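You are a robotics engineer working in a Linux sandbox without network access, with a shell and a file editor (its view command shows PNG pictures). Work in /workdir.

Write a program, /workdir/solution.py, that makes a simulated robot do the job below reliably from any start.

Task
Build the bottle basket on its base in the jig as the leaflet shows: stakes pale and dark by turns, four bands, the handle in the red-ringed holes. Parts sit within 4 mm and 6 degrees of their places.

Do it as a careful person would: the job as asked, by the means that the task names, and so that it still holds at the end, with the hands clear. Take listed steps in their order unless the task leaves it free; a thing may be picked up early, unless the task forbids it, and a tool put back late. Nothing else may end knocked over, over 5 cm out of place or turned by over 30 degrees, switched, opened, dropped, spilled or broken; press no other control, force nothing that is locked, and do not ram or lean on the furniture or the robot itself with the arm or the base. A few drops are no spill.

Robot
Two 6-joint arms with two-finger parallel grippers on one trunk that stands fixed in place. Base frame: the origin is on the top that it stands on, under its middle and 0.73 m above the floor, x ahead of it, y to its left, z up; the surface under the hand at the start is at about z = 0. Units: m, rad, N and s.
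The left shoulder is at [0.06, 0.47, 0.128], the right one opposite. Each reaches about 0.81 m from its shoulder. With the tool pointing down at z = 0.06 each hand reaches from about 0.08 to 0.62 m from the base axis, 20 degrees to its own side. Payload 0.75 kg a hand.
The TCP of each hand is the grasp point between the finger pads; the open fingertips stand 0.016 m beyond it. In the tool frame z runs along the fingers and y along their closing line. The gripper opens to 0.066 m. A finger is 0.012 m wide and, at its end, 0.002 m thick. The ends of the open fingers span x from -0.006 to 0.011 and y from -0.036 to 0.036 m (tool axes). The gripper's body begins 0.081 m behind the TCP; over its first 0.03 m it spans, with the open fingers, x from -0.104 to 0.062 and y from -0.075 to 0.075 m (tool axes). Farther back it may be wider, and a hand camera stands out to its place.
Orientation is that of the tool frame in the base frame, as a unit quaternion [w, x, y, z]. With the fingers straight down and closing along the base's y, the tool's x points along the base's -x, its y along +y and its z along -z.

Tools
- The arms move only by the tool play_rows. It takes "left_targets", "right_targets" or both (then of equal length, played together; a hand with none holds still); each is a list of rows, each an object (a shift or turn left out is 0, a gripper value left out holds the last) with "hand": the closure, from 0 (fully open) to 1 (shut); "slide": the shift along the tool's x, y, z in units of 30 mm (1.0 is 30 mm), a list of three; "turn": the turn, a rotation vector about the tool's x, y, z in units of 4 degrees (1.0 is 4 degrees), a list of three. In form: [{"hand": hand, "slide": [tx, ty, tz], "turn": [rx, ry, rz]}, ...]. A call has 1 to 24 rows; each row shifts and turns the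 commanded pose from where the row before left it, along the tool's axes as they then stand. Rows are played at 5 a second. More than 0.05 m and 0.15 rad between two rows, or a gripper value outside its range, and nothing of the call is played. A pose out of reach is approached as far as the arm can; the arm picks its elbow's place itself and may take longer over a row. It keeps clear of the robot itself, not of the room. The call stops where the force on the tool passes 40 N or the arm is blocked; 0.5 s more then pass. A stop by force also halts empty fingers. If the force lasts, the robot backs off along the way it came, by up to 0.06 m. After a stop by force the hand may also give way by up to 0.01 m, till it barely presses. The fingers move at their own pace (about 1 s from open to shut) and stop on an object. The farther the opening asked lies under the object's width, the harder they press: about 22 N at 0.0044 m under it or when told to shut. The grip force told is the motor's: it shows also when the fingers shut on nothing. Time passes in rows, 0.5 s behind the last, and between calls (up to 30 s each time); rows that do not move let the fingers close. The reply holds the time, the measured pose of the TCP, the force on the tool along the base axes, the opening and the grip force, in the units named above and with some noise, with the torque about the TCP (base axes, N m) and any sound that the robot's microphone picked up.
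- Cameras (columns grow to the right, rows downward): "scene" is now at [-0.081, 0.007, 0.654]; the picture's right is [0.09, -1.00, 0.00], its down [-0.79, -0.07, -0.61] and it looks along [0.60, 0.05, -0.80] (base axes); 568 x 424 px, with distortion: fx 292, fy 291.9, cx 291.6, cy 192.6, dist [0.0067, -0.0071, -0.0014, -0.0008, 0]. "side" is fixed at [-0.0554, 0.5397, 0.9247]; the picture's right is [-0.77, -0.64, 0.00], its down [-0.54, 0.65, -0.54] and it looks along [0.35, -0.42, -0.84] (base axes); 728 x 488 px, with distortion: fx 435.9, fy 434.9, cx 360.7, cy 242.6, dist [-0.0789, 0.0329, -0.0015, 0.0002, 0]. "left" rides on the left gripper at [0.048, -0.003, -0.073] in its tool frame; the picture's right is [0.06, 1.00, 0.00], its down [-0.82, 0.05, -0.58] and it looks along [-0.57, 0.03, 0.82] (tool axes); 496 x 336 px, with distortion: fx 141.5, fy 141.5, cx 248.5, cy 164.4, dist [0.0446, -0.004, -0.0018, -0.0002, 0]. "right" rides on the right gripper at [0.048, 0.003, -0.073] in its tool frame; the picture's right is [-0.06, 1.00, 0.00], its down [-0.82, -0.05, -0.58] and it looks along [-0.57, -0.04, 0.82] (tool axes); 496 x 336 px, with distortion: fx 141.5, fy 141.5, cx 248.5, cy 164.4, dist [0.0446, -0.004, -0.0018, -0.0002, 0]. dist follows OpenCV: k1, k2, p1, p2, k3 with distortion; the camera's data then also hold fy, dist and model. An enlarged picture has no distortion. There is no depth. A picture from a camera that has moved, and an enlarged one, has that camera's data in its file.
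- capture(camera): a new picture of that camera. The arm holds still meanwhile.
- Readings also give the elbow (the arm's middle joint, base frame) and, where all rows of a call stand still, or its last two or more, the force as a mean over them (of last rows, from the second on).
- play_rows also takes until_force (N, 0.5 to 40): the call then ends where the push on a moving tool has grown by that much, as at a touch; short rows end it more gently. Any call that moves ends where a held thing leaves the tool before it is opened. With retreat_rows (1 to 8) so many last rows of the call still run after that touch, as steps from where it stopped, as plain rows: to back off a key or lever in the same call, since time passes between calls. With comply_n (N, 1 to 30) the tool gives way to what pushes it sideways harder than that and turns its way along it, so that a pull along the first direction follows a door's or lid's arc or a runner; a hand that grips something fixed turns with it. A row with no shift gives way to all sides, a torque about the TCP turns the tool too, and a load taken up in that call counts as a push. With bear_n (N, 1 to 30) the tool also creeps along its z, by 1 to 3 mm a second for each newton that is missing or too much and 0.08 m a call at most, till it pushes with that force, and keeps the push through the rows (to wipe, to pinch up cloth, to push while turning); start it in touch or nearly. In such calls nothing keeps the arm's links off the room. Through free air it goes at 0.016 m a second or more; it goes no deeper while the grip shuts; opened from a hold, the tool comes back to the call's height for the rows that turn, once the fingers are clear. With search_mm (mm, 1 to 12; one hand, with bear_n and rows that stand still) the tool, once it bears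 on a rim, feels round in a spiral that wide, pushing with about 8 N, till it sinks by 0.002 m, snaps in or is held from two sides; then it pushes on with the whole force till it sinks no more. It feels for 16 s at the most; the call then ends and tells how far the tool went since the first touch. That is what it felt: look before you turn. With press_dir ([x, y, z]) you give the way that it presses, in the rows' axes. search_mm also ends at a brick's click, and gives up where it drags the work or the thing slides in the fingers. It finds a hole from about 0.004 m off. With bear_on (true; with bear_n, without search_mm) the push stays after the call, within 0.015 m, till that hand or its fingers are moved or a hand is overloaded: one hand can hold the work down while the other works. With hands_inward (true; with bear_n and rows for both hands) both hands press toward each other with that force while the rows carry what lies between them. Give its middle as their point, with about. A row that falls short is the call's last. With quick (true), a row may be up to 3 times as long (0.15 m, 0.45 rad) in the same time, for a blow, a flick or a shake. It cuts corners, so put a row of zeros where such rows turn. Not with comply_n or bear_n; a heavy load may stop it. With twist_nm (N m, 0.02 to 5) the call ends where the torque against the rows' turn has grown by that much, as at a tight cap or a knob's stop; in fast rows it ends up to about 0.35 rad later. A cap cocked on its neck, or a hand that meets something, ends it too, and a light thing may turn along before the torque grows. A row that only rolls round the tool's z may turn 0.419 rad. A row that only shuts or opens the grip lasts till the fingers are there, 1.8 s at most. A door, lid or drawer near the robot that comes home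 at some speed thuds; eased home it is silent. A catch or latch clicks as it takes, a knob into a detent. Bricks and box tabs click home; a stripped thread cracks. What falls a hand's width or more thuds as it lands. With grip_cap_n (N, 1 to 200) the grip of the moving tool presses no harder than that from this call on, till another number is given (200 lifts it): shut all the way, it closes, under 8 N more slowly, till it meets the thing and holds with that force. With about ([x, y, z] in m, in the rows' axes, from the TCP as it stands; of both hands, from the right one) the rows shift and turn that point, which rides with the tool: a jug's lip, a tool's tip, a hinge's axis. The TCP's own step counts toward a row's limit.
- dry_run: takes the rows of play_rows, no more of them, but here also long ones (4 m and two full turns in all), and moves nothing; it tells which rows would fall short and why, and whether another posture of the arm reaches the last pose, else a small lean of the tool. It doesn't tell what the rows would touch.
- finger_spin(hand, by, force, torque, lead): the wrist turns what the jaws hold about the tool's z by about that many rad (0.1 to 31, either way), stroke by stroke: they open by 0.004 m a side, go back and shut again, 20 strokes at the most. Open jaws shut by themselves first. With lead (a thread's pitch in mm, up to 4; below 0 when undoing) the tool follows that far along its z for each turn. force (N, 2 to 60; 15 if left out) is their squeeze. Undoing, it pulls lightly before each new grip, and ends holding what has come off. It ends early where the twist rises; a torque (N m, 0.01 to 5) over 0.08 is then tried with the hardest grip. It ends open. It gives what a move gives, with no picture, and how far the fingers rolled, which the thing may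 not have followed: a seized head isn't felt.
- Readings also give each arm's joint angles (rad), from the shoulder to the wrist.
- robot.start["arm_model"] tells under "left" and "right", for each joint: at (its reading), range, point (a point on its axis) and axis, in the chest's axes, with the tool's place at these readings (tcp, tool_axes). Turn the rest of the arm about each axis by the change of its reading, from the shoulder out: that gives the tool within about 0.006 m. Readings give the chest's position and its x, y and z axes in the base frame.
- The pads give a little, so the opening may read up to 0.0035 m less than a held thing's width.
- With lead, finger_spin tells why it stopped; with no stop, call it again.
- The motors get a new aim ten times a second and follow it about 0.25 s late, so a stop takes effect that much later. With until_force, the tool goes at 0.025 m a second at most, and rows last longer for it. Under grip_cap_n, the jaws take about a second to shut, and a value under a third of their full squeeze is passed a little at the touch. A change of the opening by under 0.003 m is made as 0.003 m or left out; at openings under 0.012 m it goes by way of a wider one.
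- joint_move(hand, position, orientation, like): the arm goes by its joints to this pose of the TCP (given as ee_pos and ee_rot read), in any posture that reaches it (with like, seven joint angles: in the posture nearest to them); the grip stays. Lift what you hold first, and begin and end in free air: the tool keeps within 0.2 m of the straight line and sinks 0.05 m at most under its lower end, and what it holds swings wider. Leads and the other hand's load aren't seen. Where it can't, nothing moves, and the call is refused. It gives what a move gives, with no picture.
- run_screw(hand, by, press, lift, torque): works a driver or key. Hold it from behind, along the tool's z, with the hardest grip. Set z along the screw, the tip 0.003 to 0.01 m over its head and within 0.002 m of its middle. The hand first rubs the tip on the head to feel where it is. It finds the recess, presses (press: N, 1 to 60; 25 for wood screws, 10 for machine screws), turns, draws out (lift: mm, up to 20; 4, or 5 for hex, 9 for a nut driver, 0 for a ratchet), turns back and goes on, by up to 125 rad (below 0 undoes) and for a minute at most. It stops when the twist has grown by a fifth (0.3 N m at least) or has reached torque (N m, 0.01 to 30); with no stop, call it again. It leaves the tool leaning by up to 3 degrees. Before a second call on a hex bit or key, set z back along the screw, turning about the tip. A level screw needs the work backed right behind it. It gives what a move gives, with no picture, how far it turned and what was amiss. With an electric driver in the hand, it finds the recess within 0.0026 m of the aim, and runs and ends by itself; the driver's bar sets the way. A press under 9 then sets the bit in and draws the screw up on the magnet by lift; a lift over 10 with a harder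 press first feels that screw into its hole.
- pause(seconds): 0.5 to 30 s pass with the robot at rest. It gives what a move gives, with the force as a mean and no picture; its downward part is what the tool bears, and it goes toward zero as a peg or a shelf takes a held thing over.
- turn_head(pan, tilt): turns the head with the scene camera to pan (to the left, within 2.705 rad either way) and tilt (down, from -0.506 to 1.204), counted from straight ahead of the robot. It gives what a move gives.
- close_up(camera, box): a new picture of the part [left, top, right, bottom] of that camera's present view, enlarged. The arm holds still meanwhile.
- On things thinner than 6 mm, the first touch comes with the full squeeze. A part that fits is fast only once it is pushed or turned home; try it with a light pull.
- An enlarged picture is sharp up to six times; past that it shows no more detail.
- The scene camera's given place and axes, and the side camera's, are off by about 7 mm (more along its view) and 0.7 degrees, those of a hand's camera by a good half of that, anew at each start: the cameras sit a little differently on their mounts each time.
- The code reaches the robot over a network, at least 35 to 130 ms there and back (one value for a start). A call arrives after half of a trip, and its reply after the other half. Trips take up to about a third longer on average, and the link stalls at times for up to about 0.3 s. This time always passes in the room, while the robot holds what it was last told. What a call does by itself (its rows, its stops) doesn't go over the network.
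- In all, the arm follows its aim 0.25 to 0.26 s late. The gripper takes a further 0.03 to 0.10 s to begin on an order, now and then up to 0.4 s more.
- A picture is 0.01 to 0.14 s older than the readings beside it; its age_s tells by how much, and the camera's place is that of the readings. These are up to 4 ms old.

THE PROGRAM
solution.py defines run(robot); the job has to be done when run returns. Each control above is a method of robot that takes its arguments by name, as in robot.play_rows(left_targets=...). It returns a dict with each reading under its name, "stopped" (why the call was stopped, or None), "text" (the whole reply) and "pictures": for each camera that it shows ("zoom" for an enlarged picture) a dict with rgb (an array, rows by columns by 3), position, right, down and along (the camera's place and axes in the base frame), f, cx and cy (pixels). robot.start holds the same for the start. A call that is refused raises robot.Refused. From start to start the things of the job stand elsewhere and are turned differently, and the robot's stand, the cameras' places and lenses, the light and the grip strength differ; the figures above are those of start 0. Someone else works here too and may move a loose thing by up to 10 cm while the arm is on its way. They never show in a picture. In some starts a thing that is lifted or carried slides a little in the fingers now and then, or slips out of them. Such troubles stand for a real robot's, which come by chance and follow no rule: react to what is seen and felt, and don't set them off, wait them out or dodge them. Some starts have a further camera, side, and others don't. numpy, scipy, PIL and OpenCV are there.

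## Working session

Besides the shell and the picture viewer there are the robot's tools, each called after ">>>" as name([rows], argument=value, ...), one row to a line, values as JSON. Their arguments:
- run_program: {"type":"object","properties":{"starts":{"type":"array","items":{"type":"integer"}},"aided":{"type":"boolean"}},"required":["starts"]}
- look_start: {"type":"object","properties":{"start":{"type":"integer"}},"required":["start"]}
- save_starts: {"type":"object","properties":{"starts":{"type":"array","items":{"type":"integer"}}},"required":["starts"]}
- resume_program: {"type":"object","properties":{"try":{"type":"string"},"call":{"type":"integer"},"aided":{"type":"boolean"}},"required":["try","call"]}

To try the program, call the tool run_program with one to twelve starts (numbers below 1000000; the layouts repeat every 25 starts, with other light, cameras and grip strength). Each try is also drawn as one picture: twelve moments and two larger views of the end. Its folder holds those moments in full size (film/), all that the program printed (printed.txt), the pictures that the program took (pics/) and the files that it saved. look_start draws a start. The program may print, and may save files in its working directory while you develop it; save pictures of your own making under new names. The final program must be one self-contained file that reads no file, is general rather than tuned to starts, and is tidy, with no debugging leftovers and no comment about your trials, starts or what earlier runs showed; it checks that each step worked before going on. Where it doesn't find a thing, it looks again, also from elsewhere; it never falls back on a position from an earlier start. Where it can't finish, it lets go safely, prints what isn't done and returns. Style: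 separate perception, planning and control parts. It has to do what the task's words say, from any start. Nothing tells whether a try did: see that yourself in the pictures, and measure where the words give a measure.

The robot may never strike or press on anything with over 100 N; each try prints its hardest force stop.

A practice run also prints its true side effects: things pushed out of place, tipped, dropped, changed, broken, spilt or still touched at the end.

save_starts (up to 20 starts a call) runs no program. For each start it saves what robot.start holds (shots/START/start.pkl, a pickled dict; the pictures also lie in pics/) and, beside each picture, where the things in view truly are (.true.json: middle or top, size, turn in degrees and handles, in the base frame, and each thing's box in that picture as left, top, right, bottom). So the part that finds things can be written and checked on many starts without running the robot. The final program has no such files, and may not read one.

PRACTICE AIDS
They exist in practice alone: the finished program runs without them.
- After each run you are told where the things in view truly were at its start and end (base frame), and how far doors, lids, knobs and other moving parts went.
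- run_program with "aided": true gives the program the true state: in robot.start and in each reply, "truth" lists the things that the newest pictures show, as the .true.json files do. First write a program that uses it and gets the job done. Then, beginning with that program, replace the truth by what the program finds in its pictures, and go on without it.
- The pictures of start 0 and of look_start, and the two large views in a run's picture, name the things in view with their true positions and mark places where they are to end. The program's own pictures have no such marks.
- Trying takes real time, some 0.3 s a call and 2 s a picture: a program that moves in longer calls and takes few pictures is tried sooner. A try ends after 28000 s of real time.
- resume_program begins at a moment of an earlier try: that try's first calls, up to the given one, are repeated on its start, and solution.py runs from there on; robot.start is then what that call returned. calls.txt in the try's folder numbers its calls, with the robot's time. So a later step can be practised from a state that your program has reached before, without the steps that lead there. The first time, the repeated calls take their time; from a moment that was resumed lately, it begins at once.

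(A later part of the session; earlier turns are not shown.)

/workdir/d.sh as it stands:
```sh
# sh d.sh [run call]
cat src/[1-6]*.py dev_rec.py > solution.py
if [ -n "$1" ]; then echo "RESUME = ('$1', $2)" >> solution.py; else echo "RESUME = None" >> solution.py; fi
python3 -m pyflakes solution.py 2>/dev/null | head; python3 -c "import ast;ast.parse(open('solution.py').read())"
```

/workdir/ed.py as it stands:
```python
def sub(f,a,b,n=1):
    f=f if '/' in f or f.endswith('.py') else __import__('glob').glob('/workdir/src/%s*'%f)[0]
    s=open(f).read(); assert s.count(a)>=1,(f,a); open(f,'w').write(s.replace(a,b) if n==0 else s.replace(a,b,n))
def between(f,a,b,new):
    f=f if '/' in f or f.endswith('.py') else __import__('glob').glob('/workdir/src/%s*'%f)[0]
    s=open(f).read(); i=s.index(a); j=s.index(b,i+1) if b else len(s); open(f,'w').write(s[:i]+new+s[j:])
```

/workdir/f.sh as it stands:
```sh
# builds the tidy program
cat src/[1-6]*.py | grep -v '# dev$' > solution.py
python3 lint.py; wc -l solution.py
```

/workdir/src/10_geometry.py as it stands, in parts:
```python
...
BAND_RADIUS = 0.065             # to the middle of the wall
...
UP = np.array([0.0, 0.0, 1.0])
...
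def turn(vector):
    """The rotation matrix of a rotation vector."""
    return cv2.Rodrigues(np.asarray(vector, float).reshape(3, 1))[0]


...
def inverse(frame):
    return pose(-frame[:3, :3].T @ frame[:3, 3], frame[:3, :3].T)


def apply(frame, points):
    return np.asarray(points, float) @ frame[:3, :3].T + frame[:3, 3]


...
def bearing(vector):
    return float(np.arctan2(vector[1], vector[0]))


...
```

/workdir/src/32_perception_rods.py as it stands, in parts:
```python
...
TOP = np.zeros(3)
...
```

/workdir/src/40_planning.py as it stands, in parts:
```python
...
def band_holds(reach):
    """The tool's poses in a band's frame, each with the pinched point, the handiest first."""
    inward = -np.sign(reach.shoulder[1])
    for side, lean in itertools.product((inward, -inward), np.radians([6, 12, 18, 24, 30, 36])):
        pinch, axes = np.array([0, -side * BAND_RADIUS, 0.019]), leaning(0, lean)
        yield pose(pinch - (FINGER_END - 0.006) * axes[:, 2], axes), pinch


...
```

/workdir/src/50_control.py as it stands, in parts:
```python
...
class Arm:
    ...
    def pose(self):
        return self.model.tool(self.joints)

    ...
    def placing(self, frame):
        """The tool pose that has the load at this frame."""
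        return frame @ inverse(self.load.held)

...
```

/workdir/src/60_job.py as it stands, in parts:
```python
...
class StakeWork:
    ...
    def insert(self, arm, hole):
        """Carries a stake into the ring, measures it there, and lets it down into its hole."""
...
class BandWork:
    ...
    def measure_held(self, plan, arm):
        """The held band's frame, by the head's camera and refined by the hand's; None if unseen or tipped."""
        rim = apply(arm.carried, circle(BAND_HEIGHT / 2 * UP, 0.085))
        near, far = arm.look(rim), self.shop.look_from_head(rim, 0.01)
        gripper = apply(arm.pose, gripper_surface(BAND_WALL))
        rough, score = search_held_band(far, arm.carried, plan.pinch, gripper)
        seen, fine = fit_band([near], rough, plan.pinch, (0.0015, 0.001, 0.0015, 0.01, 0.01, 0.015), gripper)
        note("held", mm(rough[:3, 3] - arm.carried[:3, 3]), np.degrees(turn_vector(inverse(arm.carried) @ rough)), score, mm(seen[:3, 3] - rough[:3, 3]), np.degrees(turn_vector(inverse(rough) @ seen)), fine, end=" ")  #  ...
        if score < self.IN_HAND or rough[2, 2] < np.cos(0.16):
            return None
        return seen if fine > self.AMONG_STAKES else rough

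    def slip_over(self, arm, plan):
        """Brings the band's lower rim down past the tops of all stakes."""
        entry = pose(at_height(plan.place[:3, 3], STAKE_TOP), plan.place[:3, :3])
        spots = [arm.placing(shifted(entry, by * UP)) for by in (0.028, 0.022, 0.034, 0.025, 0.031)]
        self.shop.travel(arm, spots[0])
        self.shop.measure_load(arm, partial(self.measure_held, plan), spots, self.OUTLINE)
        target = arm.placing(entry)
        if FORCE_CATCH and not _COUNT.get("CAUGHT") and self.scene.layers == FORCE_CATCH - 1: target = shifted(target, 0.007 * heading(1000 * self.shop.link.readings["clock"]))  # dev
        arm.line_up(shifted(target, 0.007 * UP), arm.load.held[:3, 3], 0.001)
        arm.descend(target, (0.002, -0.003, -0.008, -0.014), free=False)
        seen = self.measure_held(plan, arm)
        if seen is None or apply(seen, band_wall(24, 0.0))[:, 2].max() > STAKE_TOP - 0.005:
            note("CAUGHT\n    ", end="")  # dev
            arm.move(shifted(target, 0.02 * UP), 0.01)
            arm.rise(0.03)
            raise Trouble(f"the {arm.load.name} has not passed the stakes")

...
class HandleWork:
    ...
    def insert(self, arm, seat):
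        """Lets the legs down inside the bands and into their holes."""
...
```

```bash
cd /workdir; python3 - <<'E'
from ed import *
sub('60','''        return seen if fine > self.AMONG_STAKES else rough
''','''        seen = seen if fine > self.AMONG_STAKES else rough
        pinched = apply(inverse(plan.hold @ inverse(arm.pose) @ seen), plan.pinch)     # a ring shows no spin; this does
        return seen @ pose(rotation=turn((bearing(pinched) - bearing(plan.pinch)) * UP))
''')
sub('60','''spots, self.OUTLINE)
        target = arm.placing(entry)''','''spots, [TOP, BAND_RADIUS * UP])
        target = arm.placing(entry)''')
E
python3 - <<'E'
import sys; sys.path.insert(0,'/workdir')
from lib import *
hold,pinch=next(band_holds(type('R',(),{'shoulder':np.array([0,.47,0])})))
tool=pose((0.3,0.1,0.2),turn([0.02,0.01,0.7]))@hold
true=tool@inverse(hold)@pose(pinch,turn([0,0.02,0.1]))@pose(-pinch)
seen=true@pose(rotation=turn([0,0,0.07]))
pinched=apply(inverse(hold@inverse(tool)@seen),pinch)
print(np.abs(seen@pose(rotation=turn((bearing(pinched)-bearing(pinch))*UP))-true).max())
E
sh f.sh; sh d.sh
```

```text
1.1102230246251565e-16
unused: ['run']
undefined: []
2261 solution.py
```

>>> run_program(starts=[1011,1012,1013,1014,1015,1016,1017,1018,1019,1020,1021,1023], aided=true)

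```text
start 1011: the program ran to its end; ended at 1131 s after 993 calls; force stops 0; side effects: none; picture: runs/055_start1011/film.png
truly, at the start (base frame, m): pale stake middle [0.4, 0.311, 0.069], turned -90.0 degrees; pale stake middle [0.44, 0.311, 0.069], turned -90.0 degrees; pale stake middle [0.4, 0.277, 0.069], turned -90.0 degrees; pale stake middle [0.44, 0.277, 0.069], turned -90.0 degrees; pale stake middle [0.4, 0.243, 0.069], turned -90.0 degrees; pale stake middle [0.441, 0.242, 0.069], turned -90.0 degrees; pale stake middle [0.399, 0.208, 0.069], turned -90.0 degrees; pale stake middle [0.44, 0.209, 0.069], turned -90.0 degrees; dark stake middle [0.4, -0.091, 0.069], turned -90.0 degrees; dark stake middle [0.44, -0.091, 0.069], turned -90.0 degrees; dark stake middle [0.4, -0.125, 0.069], turned -90.0 degrees; dark stake middle [0.44, -0.125, 0.069], turned -90.0 degrees; dark stake middle [0.4, -0.159, 0.069], turned -90.0 degrees; dark stake middle [0.44, -0.159, 0.069], turned -90.0 degrees; black woven band middle [0.157, -0.08, 0.012], turned 19.0 degrees; striped woven band middle [0.341, 0.499, 0.012], turned -11.0 degrees
truly, at the end (base frame, m): pale stake middle [0.377, 0.008, 0.073], turned -123.0 degrees; pale stake middle [0.406, 0.083, 0.073], turned -131.0 degrees; pale stake middle [0.406, 0.037, 0.073], turned -77.0 degrees; pale stake middle [0.302, 0.036, 0.073], turned -146.0 degrees; pale stake middle [0.333, 0.006, 0.073], turned -106.0 degrees; pale stake middle [0.301, 0.082, 0.073], turned -90.0 degrees; pale stake middle [0.378, 0.111, 0.073], turned -96.0 degrees; pale stake middle [0.333, 0.113, 0.073], turned -105.0 degrees; dark stake middle [0.396, 0.101, 0.073], turned -66.0 degrees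; dark stake middle [0.314, 0.019, 0.073], turned -73.0 degrees; dark stake middle [0.314, 0.101, 0.073], turned -101.0 degrees; dark stake middle [0.297, 0.06, 0.073], turned -70.0 degrees; dark stake middle [0.413, 0.06, 0.073], turned -48.0 degrees; dark stake middle [0.396, 0.019, 0.073], turned -79.0 degrees; black woven band middle [0.356, 0.059, 0.038], turned -50.0 degrees; striped woven band middle [0.355, 0.06, 0.062], turned -8.0 degrees
The basket is built.

AGAIN=12 MISS=1 nudge=1 crown=8 calls 993

start 1012: the program ran to its end; ended at 1027 s after 930 calls; force stops 0; side effects: none; picture: runs/055_start1012/film.png
truly, at the start (base frame, m): pale stake middle [0.4, 0.311, 0.069], turned -90.0 degrees; pale stake middle [0.44, 0.311, 0.069], turned -90.0 degrees; pale stake middle [0.4, 0.277, 0.069], turned -90.0 degrees; pale stake middle [0.44, 0.277, 0.069], turned -90.0 degrees; pale stake middle [0.4, 0.243, 0.069], turned -90.0 degrees; pale stake middle [0.441, 0.242, 0.069], turned -90.0 degrees; pale stake middle [0.399, 0.208, 0.069], turned -90.0 degrees; pale stake middle [0.44, 0.209, 0.069], turned -90.0 degrees; dark stake middle [0.4, -0.091, 0.069], turned -90.0 degrees; dark stake middle [0.44, -0.091, 0.069], turned -90.0 degrees; dark stake middle [0.4, -0.125, 0.069], turned -90.0 degrees; dark stake middle [0.44, -0.125, 0.069], turned -90.0 degrees; dark stake middle [0.4, -0.159, 0.069], turned -90.0 degrees; dark stake middle [0.44, -0.159, 0.069], turned -90.0 degrees; black woven band middle [0.148, -0.061, 0.012], turned -113.0 degrees; striped woven band middle [0.353, 0.453, 0.012], turned 150.0 degrees
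truly, at the end (base frame, m): pale stake middle [0.377, 0.006, 0.073], turned -106.0 degrees; pale stake middle [0.409, 0.082, 0.073], turned -131.0 degrees; pale stake middle [0.408, 0.038, 0.073], turned -62.0 degrees; pale stake middle [0.301, 0.038, 0.073], turned -144.0 degrees; pale stake middle [0.333, 0.007, 0.073], turned -84.0 degrees; pale stake middle [0.301, 0.082, 0.073], turned -77.0 degrees; pale stake middle [0.377, 0.114, 0.073], turned -92.0 degrees; pale stake middle [0.333, 0.112, 0.073], turned -103.0 degrees; dark stake middle [0.396, 0.019, 0.073], turned -80.0 degrees; dark stake middle [0.314, 0.019, 0.073], turned -71.0 degrees; dark stake middle [0.413, 0.06, 0.073], turned -106.0 degrees; dark stake middle [0.297, 0.06, 0.073], turned -70.0 degrees; dark stake middle [0.396, 0.101, 0.073], turned -43.0 degrees; dark stake middle [0.314, 0.101, 0.073], turned -67.0 degrees; black woven band middle [0.355, 0.06, 0.038], turned 174.0 degrees; striped woven band middle [0.355, 0.062, 0.062], turned 161.0 degrees
The basket is built.

AGAIN=12 MISS=1 upright=4 nudge=2 calls 930

start 1013: the program ran to its end; ended at 1040 s after 908 calls; force stops 0; side effects: none; picture: runs/055_start1013/film.png
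truly, at the start (base frame, m): pale stake middle [0.4, 0.311, 0.069], turned -90.0 degrees; pale stake middle [0.44, 0.311, 0.069], turned -90.0 degrees; pale stake middle [0.4, 0.277, 0.069], turned -90.0 degrees; pale stake middle [0.44, 0.277, 0.069], turned -90.0 degrees; pale stake middle [0.4, 0.243, 0.069], turned -90.0 degrees; pale stake middle [0.441, 0.242, 0.069], turned -90.0 degrees; pale stake middle [0.399, 0.208, 0.069], turned -90.0 degrees; pale stake middle [0.44, 0.209, 0.069], turned -90.0 degrees; dark stake middle [0.4, -0.091, 0.069], turned -90.0 degrees; dark stake middle [0.44, -0.091, 0.069], turned -90.0 degrees; dark stake middle [0.4, -0.125, 0.069], turned -90.0 degrees; dark stake middle [0.44, -0.125, 0.069], turned -90.0 degrees; dark stake middle [0.4, -0.159, 0.069], turned -90.0 degrees; dark stake middle [0.44, -0.159, 0.069], turned -90.0 degrees; black woven band middle [0.16, -0.016, 0.012], turned -105.0 degrees; striped woven band middle [0.355, 0.505, 0.012], turned -113.0 degrees
truly, at the end (base frame, m): pale stake middle [0.377, 0.007, 0.073], turned -129.0 degrees; pale stake middle [0.409, 0.083, 0.073], turned -130.0 degrees; pale stake middle [0.409, 0.038, 0.073], turned -99.0 degrees; pale stake middle [0.302, 0.038, 0.073], turned -148.0 degrees; pale stake middle [0.333, 0.007, 0.073], turned -108.0 degrees; pale stake middle [0.301, 0.083, 0.073], turned -92.0 degrees; pale stake middle [0.378, 0.112, 0.073], turned -95.0 degrees; pale stake middle [0.333, 0.114, 0.073], turned -106.0 degrees; dark stake middle [0.396, 0.102, 0.073], turned -83.0 degrees; dark stake middle [0.314, 0.019, 0.073], turned -72.0 degrees; dark stake middle [0.314, 0.102, 0.073], turned -98.0 degrees; dark stake middle [0.297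, 0.06, 0.073], turned -69.0 degrees; dark stake middle [0.413, 0.061, 0.073], turned -50.0 degrees; dark stake middle [0.396, 0.02, 0.073], turned -79.0 degrees; black woven band middle [0.356, 0.06, 0.038], turned -155.0 degrees; striped woven band middle [0.355, 0.062, 0.062], turned -122.0 degrees
The basket is built.

AGAIN=12 MISS=2 upright=2 nudge=2 calls 908

start 1014: the program ran to its end; ended at 1065 s after 944 calls; force stops 0; side effects: none; picture: runs/055_start1014/film.png
truly, at the start (base frame, m): pale stake middle [0.4, 0.311, 0.069], turned -90.0 degrees; pale stake middle [0.44, 0.311, 0.069], turned -90.0 degrees; pale stake middle [0.4, 0.277, 0.069], turned -90.0 degrees; pale stake middle [0.44, 0.277, 0.069], turned -90.0 degrees; pale stake middle [0.4, 0.243, 0.069], turned -90.0 degrees; pale stake middle [0.441, 0.242, 0.069], turned -90.0 degrees; pale stake middle [0.399, 0.208, 0.069], turned -90.0 degrees; pale stake middle [0.44, 0.209, 0.069], turned -90.0 degrees; dark stake middle [0.4, -0.091, 0.069], turned -90.0 degrees; dark stake middle [0.44, -0.091, 0.069], turned -90.0 degrees; dark stake middle [0.4, -0.125, 0.069], turned -90.0 degrees; dark stake middle [0.44, -0.125, 0.069], turned -90.0 degrees; dark stake middle [0.4, -0.159, 0.069], turned -90.0 degrees; dark stake middle [0.44, -0.159, 0.069], turned -90.0 degrees; black woven band middle [0.172, -0.058, 0.012], turned -87.0 degrees; striped woven band middle [0.347, 0.506, 0.012], turned 52.0 degrees
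truly, at the end (base frame, m): pale stake middle [0.377, 0.006, 0.073], turned -108.0 degrees; pale stake middle [0.409, 0.081, 0.073], turned -132.0 degrees; pale stake middle [0.409, 0.037, 0.073], turned -76.0 degrees; pale stake middle [0.301, 0.038, 0.073], turned -143.0 degrees; pale stake middle [0.333, 0.006, 0.073], turned -86.0 degrees; pale stake middle [0.302, 0.082, 0.073], turned -87.0 degrees; pale stake middle [0.378, 0.113, 0.073], turned -97.0 degrees; pale stake middle [0.334, 0.113, 0.073], turned -118.0 degrees; dark stake middle [0.396, 0.018, 0.073], turned -79.0 degrees; dark stake middle [0.314, 0.019, 0.073], turned -71.0 degrees; dark stake middle [0.413, 0.059, 0.073], turned -105.0 degrees; dark stake middle [0.297, 0.06, 0.073], turned -73.0 degrees; dark stake middle [0.397, 0.1, 0.073], turned -42.0 degrees; dark stake middle [0.315, 0.101, 0.073], turned -65.0 degrees; black woven band middle [0.355, 0.06, 0.038], turned -155.0 degrees; striped woven band middle [0.355, 0.06, 0.062], turned 63.0 degrees
The basket is built.

AGAIN=15 MISS=1 upright=5 nudge=2 calls 944

start 1015: the program ran to its end; ended at 1059 s after 933 calls; force stops 0; side effects: none; picture: runs/055_start1015/film.png
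truly, at the start (base frame, m): pale stake middle [0.4, 0.311, 0.069], turned -90.0 degrees; pale stake middle [0.44, 0.311, 0.069], turned -90.0 degrees; pale stake middle [0.4, 0.277, 0.069], turned -90.0 degrees; pale stake middle [0.44, 0.277, 0.069], turned -90.0 degrees; pale stake middle [0.4, 0.243, 0.069], turned -90.0 degrees; pale stake middle [0.441, 0.242, 0.069], turned -90.0 degrees; pale stake middle [0.399, 0.208, 0.069], turned -90.0 degrees; pale stake middle [0.44, 0.209, 0.069], turned -90.0 degrees; dark stake middle [0.4, -0.091, 0.069], turned -90.0 degrees; dark stake middle [0.44, -0.091, 0.069], turned -90.0 degrees; dark stake middle [0.4, -0.125, 0.069], turned -90.0 degrees; dark stake middle [0.44, -0.125, 0.069], turned -90.0 degrees; dark stake middle [0.4, -0.159, 0.069], turned -90.0 degrees; dark stake middle [0.44, -0.159, 0.069], turned -90.0 degrees; black woven band middle [0.158, -0.097, 0.012], turned -60.0 degrees; striped woven band middle [0.289, 0.449, 0.012], turned -13.0 degrees
truly, at the end (base frame, m): pale stake middle [0.377, 0.007, 0.073], turned -99.0 degrees; pale stake middle [0.408, 0.083, 0.073], turned -129.0 degrees; pale stake middle [0.408, 0.038, 0.073], turned -68.0 degrees; pale stake middle [0.301, 0.037, 0.073], turned -146.0 degrees; pale stake middle [0.333, 0.007, 0.073], turned -80.0 degrees; pale stake middle [0.301, 0.082, 0.073], turned -94.0 degrees; pale stake middle [0.377, 0.111, 0.073], turned -92.0 degrees; pale stake middle [0.332, 0.111, 0.073], turned -104.0 degrees; dark stake middle [0.396, 0.019, 0.073], turned -80.0 degrees; dark stake middle [0.315, 0.02, 0.073], turned -73.0 degrees; dark stake middle [0.413, 0.06, 0.073], turned -103.0 degrees; dark stake middle [0.296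, 0.06, 0.073], turned -69.0 degrees; dark stake middle [0.395, 0.101, 0.073], turned -46.0 degrees; dark stake middle [0.313, 0.101, 0.073], turned -68.0 degrees; black woven band middle [0.353, 0.059, 0.038], turned -126.0 degrees; striped woven band middle [0.356, 0.06, 0.062], turned 49.0 degrees
The basket is built.

MISS=2 AGAIN=15 upright=5 nudge=1 calls 933

start 1016: the program ran to its end; ended at 1073 s after 939 calls; force stops 0; side effects: none; picture: runs/055_start1016/film.png
truly, at the start (base frame, m): pale stake middle [0.35, 0.211, 0.069], turned -90.0 degrees; pale stake middle [0.39, 0.211, 0.069], turned -90.0 degrees; pale stake middle [0.35, 0.177, 0.069], turned -90.0 degrees; pale stake middle [0.39, 0.177, 0.069], turned -90.0 degrees; pale stake middle [0.35, 0.143, 0.069], turned -90.0 degrees; pale stake middle [0.391, 0.142, 0.069], turned -90.0 degrees; pale stake middle [0.349, 0.108, 0.069], turned -90.0 degrees; pale stake middle [0.39, 0.109, 0.069], turned -90.0 degrees; dark stake middle [0.35, -0.191, 0.069], turned -90.0 degrees; dark stake middle [0.39, -0.191, 0.069], turned -90.0 degrees; dark stake middle [0.35, -0.225, 0.069], turned -90.0 degrees; dark stake middle [0.39, -0.225, 0.069], turned -90.0 degrees; dark stake middle [0.35, -0.259, 0.069], turned -90.0 degrees; dark stake middle [0.39, -0.259, 0.069], turned -90.0 degrees; black woven band middle [0.088, -0.166, 0.012], turned 111.0 degrees; striped woven band middle [0.242, 0.356, 0.012], turned 122.0 degrees
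truly, at the end (base frame, m): pale stake middle [0.327, -0.093, 0.073], turned -64.0 degrees; pale stake middle [0.282, -0.093, 0.073], turned -81.0 degrees; pale stake middle [0.358, -0.062, 0.073], turned -119.0 degrees; pale stake middle [0.253, -0.061, 0.073], turned -122.0 degrees; pale stake middle [0.358, -0.017, 0.073], turned -76.0 degrees; pale stake middle [0.251, -0.017, 0.073], turned -81.0 degrees; pale stake middle [0.327, 0.014, 0.073], turned -103.0 degrees; pale stake middle [0.284, 0.013, 0.073], turned -143.0 degrees; dark stake middle [0.346, -0.08, 0.073], turned -82.0 degrees; dark stake middle [0.263, -0.08, 0.073], turned -69.0 degrees; dark stake middle [0.363, -0.039, 0.073], turned -108.0 degrees; dark stake middle [0.247, -0.039, 0.073], turned -66.0 degrees; dark stake middle [0.346, 0.001, 0.073], turned -104.0 degrees; dark stake middle [0.264, 0.002, 0.073], turned -61.0 degrees; black woven band middle [0.304, -0.04, 0.038], turned 28.0 degrees; striped woven band middle [0.306, -0.04, 0.062], turned -140.0 degrees
The basket is built.

MISS=2 AGAIN=10 nudge=1 crown=6 calls 939

start 1017: the program ran to its end; ended at 1049 s after 949 calls; force stops 0; side effects: none; picture: runs/055_start1017/film.png
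truly, at the start (base frame, m): pale stake middle [0.4, 0.311, 0.069], turned -90.0 degrees; pale stake middle [0.44, 0.311, 0.069], turned -90.0 degrees; pale stake middle [0.4, 0.277, 0.069], turned -90.0 degrees; pale stake middle [0.44, 0.277, 0.069], turned -90.0 degrees; pale stake middle [0.4, 0.243, 0.069], turned -90.0 degrees; pale stake middle [0.441, 0.242, 0.069], turned -90.0 degrees; pale stake middle [0.399, 0.208, 0.069], turned -90.0 degrees; pale stake middle [0.44, 0.209, 0.069], turned -90.0 degrees; dark stake middle [0.4, -0.091, 0.069], turned -90.0 degrees; dark stake middle [0.44, -0.091, 0.069], turned -90.0 degrees; dark stake middle [0.4, -0.125, 0.069], turned -90.0 degrees; dark stake middle [0.44, -0.125, 0.069], turned -90.0 degrees; dark stake middle [0.4, -0.159, 0.069], turned -90.0 degrees; dark stake middle [0.44, -0.159, 0.069], turned -90.0 degrees; black woven band middle [0.176, -0.115, 0.012], turned -160.0 degrees; striped woven band middle [0.349, 0.423, 0.012], turned -174.0 degrees
truly, at the end (base frame, m): pale stake middle [0.377, 0.006, 0.073], turned -131.0 degrees; pale stake middle [0.408, 0.082, 0.073], turned -133.0 degrees; pale stake middle [0.409, 0.038, 0.073], turned -100.0 degrees; pale stake middle [0.301, 0.038, 0.073], turned -175.0 degrees; pale stake middle [0.333, 0.006, 0.073], turned -112.0 degrees; pale stake middle [0.301, 0.082, 0.073], turned -87.0 degrees; pale stake middle [0.377, 0.114, 0.073], turned -94.0 degrees; pale stake middle [0.333, 0.114, 0.073], turned -108.0 degrees; dark stake middle [0.396, 0.019, 0.073], turned -81.0 degrees; dark stake middle [0.314, 0.019, 0.073], turned -73.0 degrees; dark stake middle [0.413, 0.06, 0.073], turned -78.0 degrees; dark stake middle [0.297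, 0.06, 0.073], turned -69.0 degrees; dark stake middle [0.396, 0.101, 0.073], turned -45.0 degrees; dark stake middle [0.314, 0.101, 0.073], turned -66.0 degrees; black woven band middle [0.354, 0.059, 0.038], turned 136.0 degrees; striped woven band middle [0.356, 0.059, 0.062], turned -168.0 degrees
The basket is built.

AGAIN=9 MISS=1 upright=2 nudge=1 crown=2 calls 949

start 1018: the program ran to its end; ended at 1134 s after 983 calls; force stops 0; side effects: none; picture: runs/055_start1018/film.png
truly, at the start (base frame, m): pale stake middle [0.4, 0.261, 0.069], turned -90.0 degrees; pale stake middle [0.44, 0.261, 0.069], turned -90.0 degrees; pale stake middle [0.4, 0.227, 0.069], turned -90.0 degrees; pale stake middle [0.44, 0.227, 0.069], turned -90.0 degrees; pale stake middle [0.4, 0.193, 0.069], turned -90.0 degrees; pale stake middle [0.441, 0.192, 0.069], turned -90.0 degrees; pale stake middle [0.399, 0.158, 0.069], turned -90.0 degrees; pale stake middle [0.44, 0.159, 0.069], turned -90.0 degrees; dark stake middle [0.4, -0.141, 0.069], turned -90.0 degrees; dark stake middle [0.44, -0.141, 0.069], turned -90.0 degrees; dark stake middle [0.4, -0.175, 0.069], turned -90.0 degrees; dark stake middle [0.44, -0.175, 0.069], turned -90.0 degrees; dark stake middle [0.4, -0.209, 0.069], turned -90.0 degrees; dark stake middle [0.44, -0.209, 0.069], turned -90.0 degrees; black woven band middle [0.154, -0.133, 0.012], turned -62.0 degrees; striped woven band middle [0.242, 0.359, 0.012], turned -94.0 degrees
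truly, at the end (base frame, m): pale stake middle [0.378, -0.043, 0.073], turned -130.0 degrees; pale stake middle [0.333, -0.043, 0.073], turned -107.0 degrees; pale stake middle [0.409, -0.012, 0.073], turned -89.0 degrees; pale stake middle [0.302, -0.012, 0.073], turned -127.0 degrees; pale stake middle [0.409, 0.032, 0.073], turned -75.0 degrees; pale stake middle [0.302, 0.033, 0.073], turned -81.0 degrees; pale stake middle [0.378, 0.064, 0.073], turned -96.0 degrees; pale stake middle [0.334, 0.064, 0.073], turned -103.0 degrees; dark stake middle [0.397, -0.031, 0.073], turned -85.0 degrees; dark stake middle [0.315, -0.03, 0.073], turned -75.0 degrees; dark stake middle [0.414, 0.01, 0.073], turned -81.0 degrees; dark stake middle [0.298, 0.01, 0.073], turned -72.0 degrees; dark stake middle [0.395, 0.05, 0.073], turned -111.0 degrees; dark stake middle [0.315, 0.051, 0.073], turned -65.0 degrees; black woven band middle [0.354, 0.008, 0.038], turned -133.0 degrees; striped woven band middle [0.356, 0.009, 0.062], turned 5.0 degrees
The basket is built.

AGAIN=13 upright=9 calls 983

start 1019: the program ran to its end; ended at 970 s after 860 calls; force stops 0; side effects: none; picture: runs/055_start1019/film.png
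truly, at the start (base frame, m): pale stake middle [0.4, 0.261, 0.069], turned -90.0 degrees; pale stake middle [0.44, 0.261, 0.069], turned -90.0 degrees; pale stake middle [0.4, 0.227, 0.069], turned -90.0 degrees; pale stake middle [0.44, 0.227, 0.069], turned -90.0 degrees; pale stake middle [0.4, 0.193, 0.069], turned -90.0 degrees; pale stake middle [0.441, 0.192, 0.069], turned -90.0 degrees; pale stake middle [0.399, 0.158, 0.069], turned -90.0 degrees; pale stake middle [0.44, 0.159, 0.069], turned -90.0 degrees; dark stake middle [0.4, -0.141, 0.069], turned -90.0 degrees; dark stake middle [0.44, -0.141, 0.069], turned -90.0 degrees; dark stake middle [0.4, -0.175, 0.069], turned -90.0 degrees; dark stake middle [0.44, -0.175, 0.069], turned -90.0 degrees; dark stake middle [0.4, -0.209, 0.069], turned -90.0 degrees; dark stake middle [0.44, -0.209, 0.069], turned -90.0 degrees; black woven band middle [0.118, -0.158, 0.012], turned -134.0 degrees; striped woven band middle [0.353, 0.418, 0.012], turned 88.0 degrees
truly, at the end (base frame, m): pale stake middle [0.377, -0.044, 0.073], turned -124.0 degrees; pale stake middle [0.333, -0.043, 0.073], turned -98.0 degrees; pale stake middle [0.409, -0.012, 0.073], turned -94.0 degrees; pale stake middle [0.301, -0.012, 0.073], turned -123.0 degrees; pale stake middle [0.408, 0.032, 0.073], turned -76.0 degrees; pale stake middle [0.301, 0.033, 0.073], turned -68.0 degrees; pale stake middle [0.377, 0.063, 0.073], turned -98.0 degrees; pale stake middle [0.333, 0.064, 0.073], turned -113.0 degrees; dark stake middle [0.396, -0.031, 0.073], turned -85.0 degrees; dark stake middle [0.314, -0.031, 0.073], turned -77.0 degrees; dark stake middle [0.413, 0.01, 0.073], turned -81.0 degrees; dark stake middle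 [0.297, 0.01, 0.073], turned -73.0 degrees; dark stake middle [0.396, 0.051, 0.073], turned -50.0 degrees; dark stake middle [0.314, 0.051, 0.073], turned -69.0 degrees; black woven band middle [0.353, 0.009, 0.038], turned 151.0 degrees; striped woven band middle [0.354, 0.009, 0.062], turned 96.0 degrees
The basket is built.

AGAIN=16 upright=2 calls 860

start 1020: the program ran to its end; ended at 1112 s after 988 calls; force stops 0; side effects: none; picture: runs/055_start1020/film.png
truly, at the start (base frame, m): pale stake middle [0.4, 0.211, 0.069], turned -90.0 degrees; pale stake middle [0.44, 0.211, 0.069], turned -90.0 degrees; pale stake middle [0.4, 0.177, 0.069], turned -90.0 degrees; pale stake middle [0.44, 0.177, 0.069], turned -90.0 degrees; pale stake middle [0.4, 0.143, 0.069], turned -90.0 degrees; pale stake middle [0.441, 0.142, 0.069], turned -90.0 degrees; pale stake middle [0.399, 0.108, 0.069], turned -90.0 degrees; pale stake middle [0.44, 0.109, 0.069], turned -90.0 degrees; dark stake middle [0.4, -0.191, 0.069], turned -90.0 degrees; dark stake middle [0.44, -0.191, 0.069], turned -90.0 degrees; dark stake middle [0.4, -0.225, 0.069], turned -90.0 degrees; dark stake middle [0.44, -0.225, 0.069], turned -90.0 degrees; dark stake middle [0.4, -0.259, 0.069], turned -90.0 degrees; dark stake middle [0.44, -0.259, 0.069], turned -90.0 degrees; black woven band middle [0.144, -0.124, 0.012], turned -63.0 degrees; striped woven band middle [0.409, 0.376, 0.012], turned 73.0 degrees
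truly, at the end (base frame, m): pale stake middle [0.377, -0.093, 0.073], turned -78.0 degrees; pale stake middle [0.331, -0.092, 0.073], turned -71.0 degrees; pale stake middle [0.407, -0.061, 0.073], turned -41.0 degrees; pale stake middle [0.302, -0.062, 0.073], turned -127.0 degrees; pale stake middle [0.409, -0.017, 0.073], turned -99.0 degrees; pale stake middle [0.301, -0.018, 0.073], turned -78.0 degrees; pale stake middle [0.377, 0.012, 0.073], turned -98.0 degrees; pale stake middle [0.333, 0.014, 0.073], turned -107.0 degrees; dark stake middle [0.396, -0.081, 0.073], turned -87.0 degrees; dark stake middle [0.314, -0.081, 0.073], turned -81.0 degrees; dark stake middle [0.413, -0.039, 0.073], turned -84.0 degrees; dark stake middle [0.297, -0.04, 0.073], turned -80.0 degrees; dark stake middle [0.396, 0.001, 0.073], turned -22.0 degrees; dark stake middle [0.314, 0.001, 0.073], turned -75.0 degrees; black woven band middle [0.355, -0.041, 0.038], turned -135.0 degrees; striped woven band middle [0.355, -0.041, 0.062], turned 77.0 degrees
Trying again, because the striped band was not gripped.
The basket is built.

AGAIN=13 MISS=1 upright=1 TROUBLE=1 crown=2 calls 988

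start 1021: the program ran to its end; ended at 1022 s after 930 calls; force stops 0; side effects: none; picture: runs/055_start1021/film.png
truly, at the start (base frame, m): pale stake middle [0.35, 0.311, 0.069], turned -90.0 degrees; pale stake middle [0.39, 0.311, 0.069], turned -90.0 degrees; pale stake middle [0.35, 0.277, 0.069], turned -90.0 degrees; pale stake middle [0.39, 0.277, 0.069], turned -90.0 degrees; pale stake middle [0.35, 0.243, 0.069], turned -90.0 degrees; pale stake middle [0.391, 0.242, 0.069], turned -90.0 degrees; pale stake middle [0.349, 0.208, 0.069], turned -90.0 degrees; pale stake middle [0.39, 0.209, 0.069], turned -90.0 degrees; dark stake middle [0.35, -0.091, 0.069], turned -90.0 degrees; dark stake middle [0.39, -0.091, 0.069], turned -90.0 degrees; dark stake middle [0.35, -0.125, 0.069], turned -90.0 degrees; dark stake middle [0.39, -0.125, 0.069], turned -90.0 degrees; dark stake middle [0.35, -0.159, 0.069], turned -90.0 degrees; dark stake middle [0.39, -0.159, 0.069], turned -90.0 degrees; black woven band middle [0.188, -0.121, 0.012], turned 89.0 degrees; striped woven band middle [0.294, 0.449, 0.012], turned -16.0 degrees
truly, at the end (base frame, m): pale stake middle [0.327, 0.007, 0.073], turned -110.0 degrees; pale stake middle [0.359, 0.082, 0.073], turned -134.0 degrees; pale stake middle [0.359, 0.038, 0.073], turned -78.0 degrees; pale stake middle [0.252, 0.038, 0.073], turned -143.0 degrees; pale stake middle [0.283, 0.009, 0.073], turned -98.0 degrees; pale stake middle [0.251, 0.082, 0.073], turned -76.0 degrees; pale stake middle [0.327, 0.114, 0.073], turned -98.0 degrees; pale stake middle [0.283, 0.114, 0.073], turned -104.0 degrees; dark stake middle [0.346, 0.019, 0.073], turned -78.0 degrees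; dark stake middle [0.265, 0.021, 0.073], turned -69.0 degrees; dark stake middle [0.363, 0.06, 0.073], turned -75.0 degrees; dark stake middle [0.247, 0.06, 0.073], turned -66.0 degrees; dark stake middle [0.346, 0.101, 0.073], turned -41.0 degrees; dark stake middle [0.264, 0.101, 0.073], turned -64.0 degrees; black woven band middle [0.304, 0.059, 0.038], turned 22.0 degrees; striped woven band middle [0.305, 0.059, 0.062], turned 53.0 degrees
The basket is built.

AGAIN=15 upright=2 nudge=2 crown=1 calls 930

start 1023: the program ran to its end; ended at 1028 s after 911 calls; force stops 0; side effects: none; picture: runs/055_start1023/film.png
truly, at the start (base frame, m): pale stake middle [0.4, 0.311, 0.069], turned -90.0 degrees; pale stake middle [0.44, 0.311, 0.069], turned -90.0 degrees; pale stake middle [0.4, 0.277, 0.069], turned -90.0 degrees; pale stake middle [0.44, 0.277, 0.069], turned -90.0 degrees; pale stake middle [0.4, 0.243, 0.069], turned -90.0 degrees; pale stake middle [0.441, 0.242, 0.069], turned -90.0 degrees; pale stake middle [0.399, 0.208, 0.069], turned -90.0 degrees; pale stake middle [0.44, 0.209, 0.069], turned -90.0 degrees; dark stake middle [0.4, -0.091, 0.069], turned -90.0 degrees; dark stake middle [0.44, -0.091, 0.069], turned -90.0 degrees; dark stake middle [0.4, -0.125, 0.069], turned -90.0 degrees; dark stake middle [0.44, -0.125, 0.069], turned -90.0 degrees; dark stake middle [0.4, -0.159, 0.069], turned -90.0 degrees; dark stake middle [0.44, -0.159, 0.069], turned -90.0 degrees; black woven band middle [0.253, -0.114, 0.012], turned -94.0 degrees; striped woven band middle [0.251, 0.447, 0.012], turned 66.0 degrees
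truly, at the end (base frame, m): pale stake middle [0.377, 0.006, 0.073], turned -108.0 degrees; pale stake middle [0.408, 0.082, 0.073], turned -127.0 degrees; pale stake middle [0.407, 0.039, 0.073], turned -72.0 degrees; pale stake middle [0.301, 0.038, 0.073], turned -145.0 degrees; pale stake middle [0.333, 0.008, 0.073], turned -89.0 degrees; pale stake middle [0.301, 0.082, 0.073], turned -84.0 degrees; pale stake middle [0.377, 0.114, 0.073], turned -93.0 degrees; pale stake middle [0.333, 0.114, 0.073], turned -111.0 degrees; dark stake middle [0.396, 0.101, 0.073], turned -64.0 degrees; dark stake middle [0.314, 0.019, 0.073], turned -73.0 degrees; dark stake middle [0.314, 0.101, 0.073], turned -96.0 degrees; dark stake middle [0.297, 0.06, 0.073], turned -73.0 degrees; dark stake middle [0.413, 0.06, 0.073], turned -48.0 degrees; dark stake middle [0.395, 0.021, 0.073], turned -82.0 degrees; black woven band middle [0.355, 0.059, 0.038], turned -148.0 degrees; striped woven band middle [0.355, 0.061, 0.062], turned 142.0 degrees
The basket is built.

AGAIN=11 upright=3 nudge=2 crown=2 calls 911
```

```bash
cd /workdir && ls && cp -r src old/src_v13b && python3 q97.py '055*' | tail -40
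```

```text
b.sh
calib.pkl
d.sh
dev_rec.py
dump
dump2
e1.py
e10.py
e11.py
e6.py
e7.py
e8.py
e9.py
ed.py
exp.py
f.sh
j1.py
j2.py
j3.py
kin.py
lib.py
lint.py
mont.py
nt.sh
old
ov.py
pics
pk.py
q1.py
q10.py
q11.py
q12.py
q13.py
q14.py
q15.py
q16.py
q17.py
q18.py
q19.py
q2.py
q20.py
q21.py
q22.py
q23.py
q24.py
q25.py
q26.py
q27.py
q28.py
q29.py
q3.py
q30.py
q31.py
q32.py
q33.py
q4.py
q40.py
q41.py
q42.py
q43.py
q44.py
q45.py
q46.py
q47.py
q48.py
q5.py
q50.py
q51.py
q52.py
q53.py
q54.py
q55.py
q56.py
q57.py
q58.py
q59.py
q6.py
q60.py
q61.py
q62.py
q63.py
q64.py
q65.py
q66.py
q67.py
q68.py
q69.py
q7.py
q70.py
q71.py
q72.py
q73.py
q74.py
q75.py
q76.py
q77.py
q8.py
q80.py
q81.py
q82.py
q83.py
q84.py
q85.py
q86.py
q87.py
q88.py
q9.py
q90.py
q91.py
q92.py
q93.py
q94.py
q95.py
q96.py
q97.py
replay.py
runs
shots
solution.py
src
start0
t1.py
t10.py
t11.py
t12.py
t13.py
t14.py
t15.py
t16.py
t17.py
t18.py
t19.py
t2.py
t20.py
t3.py
t4.py
t5.py
t6.py
t7.py
t8.py
t9.py
v
xlib.py
xservo.py
12 runs
holder dark          n=12   med 3.63  3.4(055/1023) 3.45(055/1015) 3.49(055/1012) 3.54(055/1013)
holder pale          n=12   med 2.75  2.18(055/1021) 2.37(055/1013) 2.6(055/1020) 2.64(055/1016)
holder handle        n=12   med 1.29  1.29(055/1012) 1.29(055/1013) 1.29(055/1014) 1.29(055/1016)
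-stake racked looks  n=168  med 1     1(055/1023) 1(055/1023) 1(055/1023) 1(055/1023)
-stake MISS          n=168  med 0     1(055/1020) 1(055/1017) 1(055/1016) 1(055/1016)
-stake byhead        n=168  med 0     0(055/1023) 0(055/1023) 0(055/1023) 0(055/1023)
-stake AGAIN run     n=168  med 1     2(055/1011) 1(055/1023) 1(055/1023) 1(055/1023)
-slid                n=168  med 0.2   7.6(055/1021) 2.5(055/1018) 2.2(055/1021) 1.9(055/1016)
-band AGAIN          n=49   med 1     1(055/1023) 1(055/1023) 1(055/1023) 1(055/1021)
-nudges              n=49   med 0     1(055/1023) 1(055/1023) 1(055/1021) 1(055/1021)
-upright             n=49   med 0     4(055/1018) 4(055/1015) 3(055/1018) 3(055/1014)
band held            n=139  med 0.75  0.68(055/1015) 0.68(055/1015) 0.68(055/1017) 0.69(055/1023)
-band yaw            n=139  med 2.07  8.04(055/1016) 7.84(055/1016) 7.59(055/1017) 7.29(055/1017)
-band tilt           n=139  med 0.7   2.3(055/1013) 1.8(055/1016) 1.8(055/1016) 1.6(055/1016)
seated               n=69   med 0.61  0.54(055/1019) 0.55(055/1017) 0.56(055/1019) 0.57(055/1012)
lying                n=49   med 0.65  0.52(055/1011) 0.55(055/1017) 0.56(055/1021) 0.57(055/1013)
-handle AGAIN        n=12   med 1     2(055/1017) 1(055/1023) 1(055/1021) 1(055/1020)
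-handle MISS         n=12   med 0     0(055/1023) 0(055/1021) 0(055/1020) 0(055/1019)
-crown               n=12   med 0     8(055/1011) 6(055/1016) 2(055/1023) 2(055/1020)
standing             n=12   med 0.65  0.59(055/1017) 0.6(055/1013) 0.6(055/1014) 0.62(055/1018)
-standing misfit     n=12   med 2.35  3.76(055/1017) 3.11(055/1021) 2.88(055/1015) 2.73(055/1019)
handle held          n=36   med 0.68  0.59(055/1014) 0.59(055/1018) 0.6(055/1017) 0.62(055/1021)
-handle misfit       n=36   med 1.6   2.83(055/1014) 2.37(055/1017) 2.3(055/1019) 2.29(055/1011)
ledge                n=60   med 0.57  0.47(055/1017) 0.5(055/1019) 0.5(055/1019) 0.51(055/1015)
check                n=33   med 0.54  0.5(055/1023) 0.52(055/1016) 0.52(055/1016) 0.52(055/1016)
-check misfit        n=33   med 1.14  1.89(055/1011) 1.68(055/1016) 1.68(055/1011) 1.67(055/1016)
-final crown         n=12   med 1.9   5.2(055/1016) 3.7(055/1021) 3.7(055/1019) 3.5(055/1013)
-top band            n=12   med 1.1   2.0(055/1021) 1.8(055/1018) 1.6(055/1017) 1.4(055/1023)
-UNSEEN              n=12   med 0     0(055/1023) 0(055/1021) 0(055/1020) 0(055/1019)
-NOREACH             n=12   med 0     0(055/1023) 0(055/1021) 0(055/1020) 0(055/1019)
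-lag                 n=264  med 0.3   3.7(055/1012) 2.0(055/1012) 1.8(055/1019) 1.8(055/1012)
-final play          n=12   med 2.5   3.0(055/1011) 2.9(055/1013) 2.7(055/1023) 2.7(055/1021)
```

```bash
cd /workdir && cat f.sh d.sh && wc -l src/* && ls tries 2>/dev/null | tail -5; ls -d */ 
```

```text
# builds the tidy program
cat src/[1-6]*.py | grep -v '# dev$' > solution.py
python3 lint.py; wc -l solution.py
# sh d.sh [run call]
cat src/[1-6]*.py dev_rec.py > solution.py
if [ -n "$1" ]; then echo "RESUME = ('$1', $2)" >> solution.py; else echo "RESUME = None" >> solution.py; fi
python3 -m pyflakes solution.py 2>/dev/null | head; python3 -c "import ast;ast.parse(open('solution.py').read())"
   263 src/10_geometry.py
    89 src/20_calibration.py
   125 src/30_perception_base.py
   338 src/32_perception_rods.py
   108 src/34_perception_bands.py
   370 src/40_planning.py
   301 src/50_control.py
   723 src/60_job.py
  2317 total
dump/
dump2/
old/
pics/
runs/
shots/
src/
start0/
v/
```

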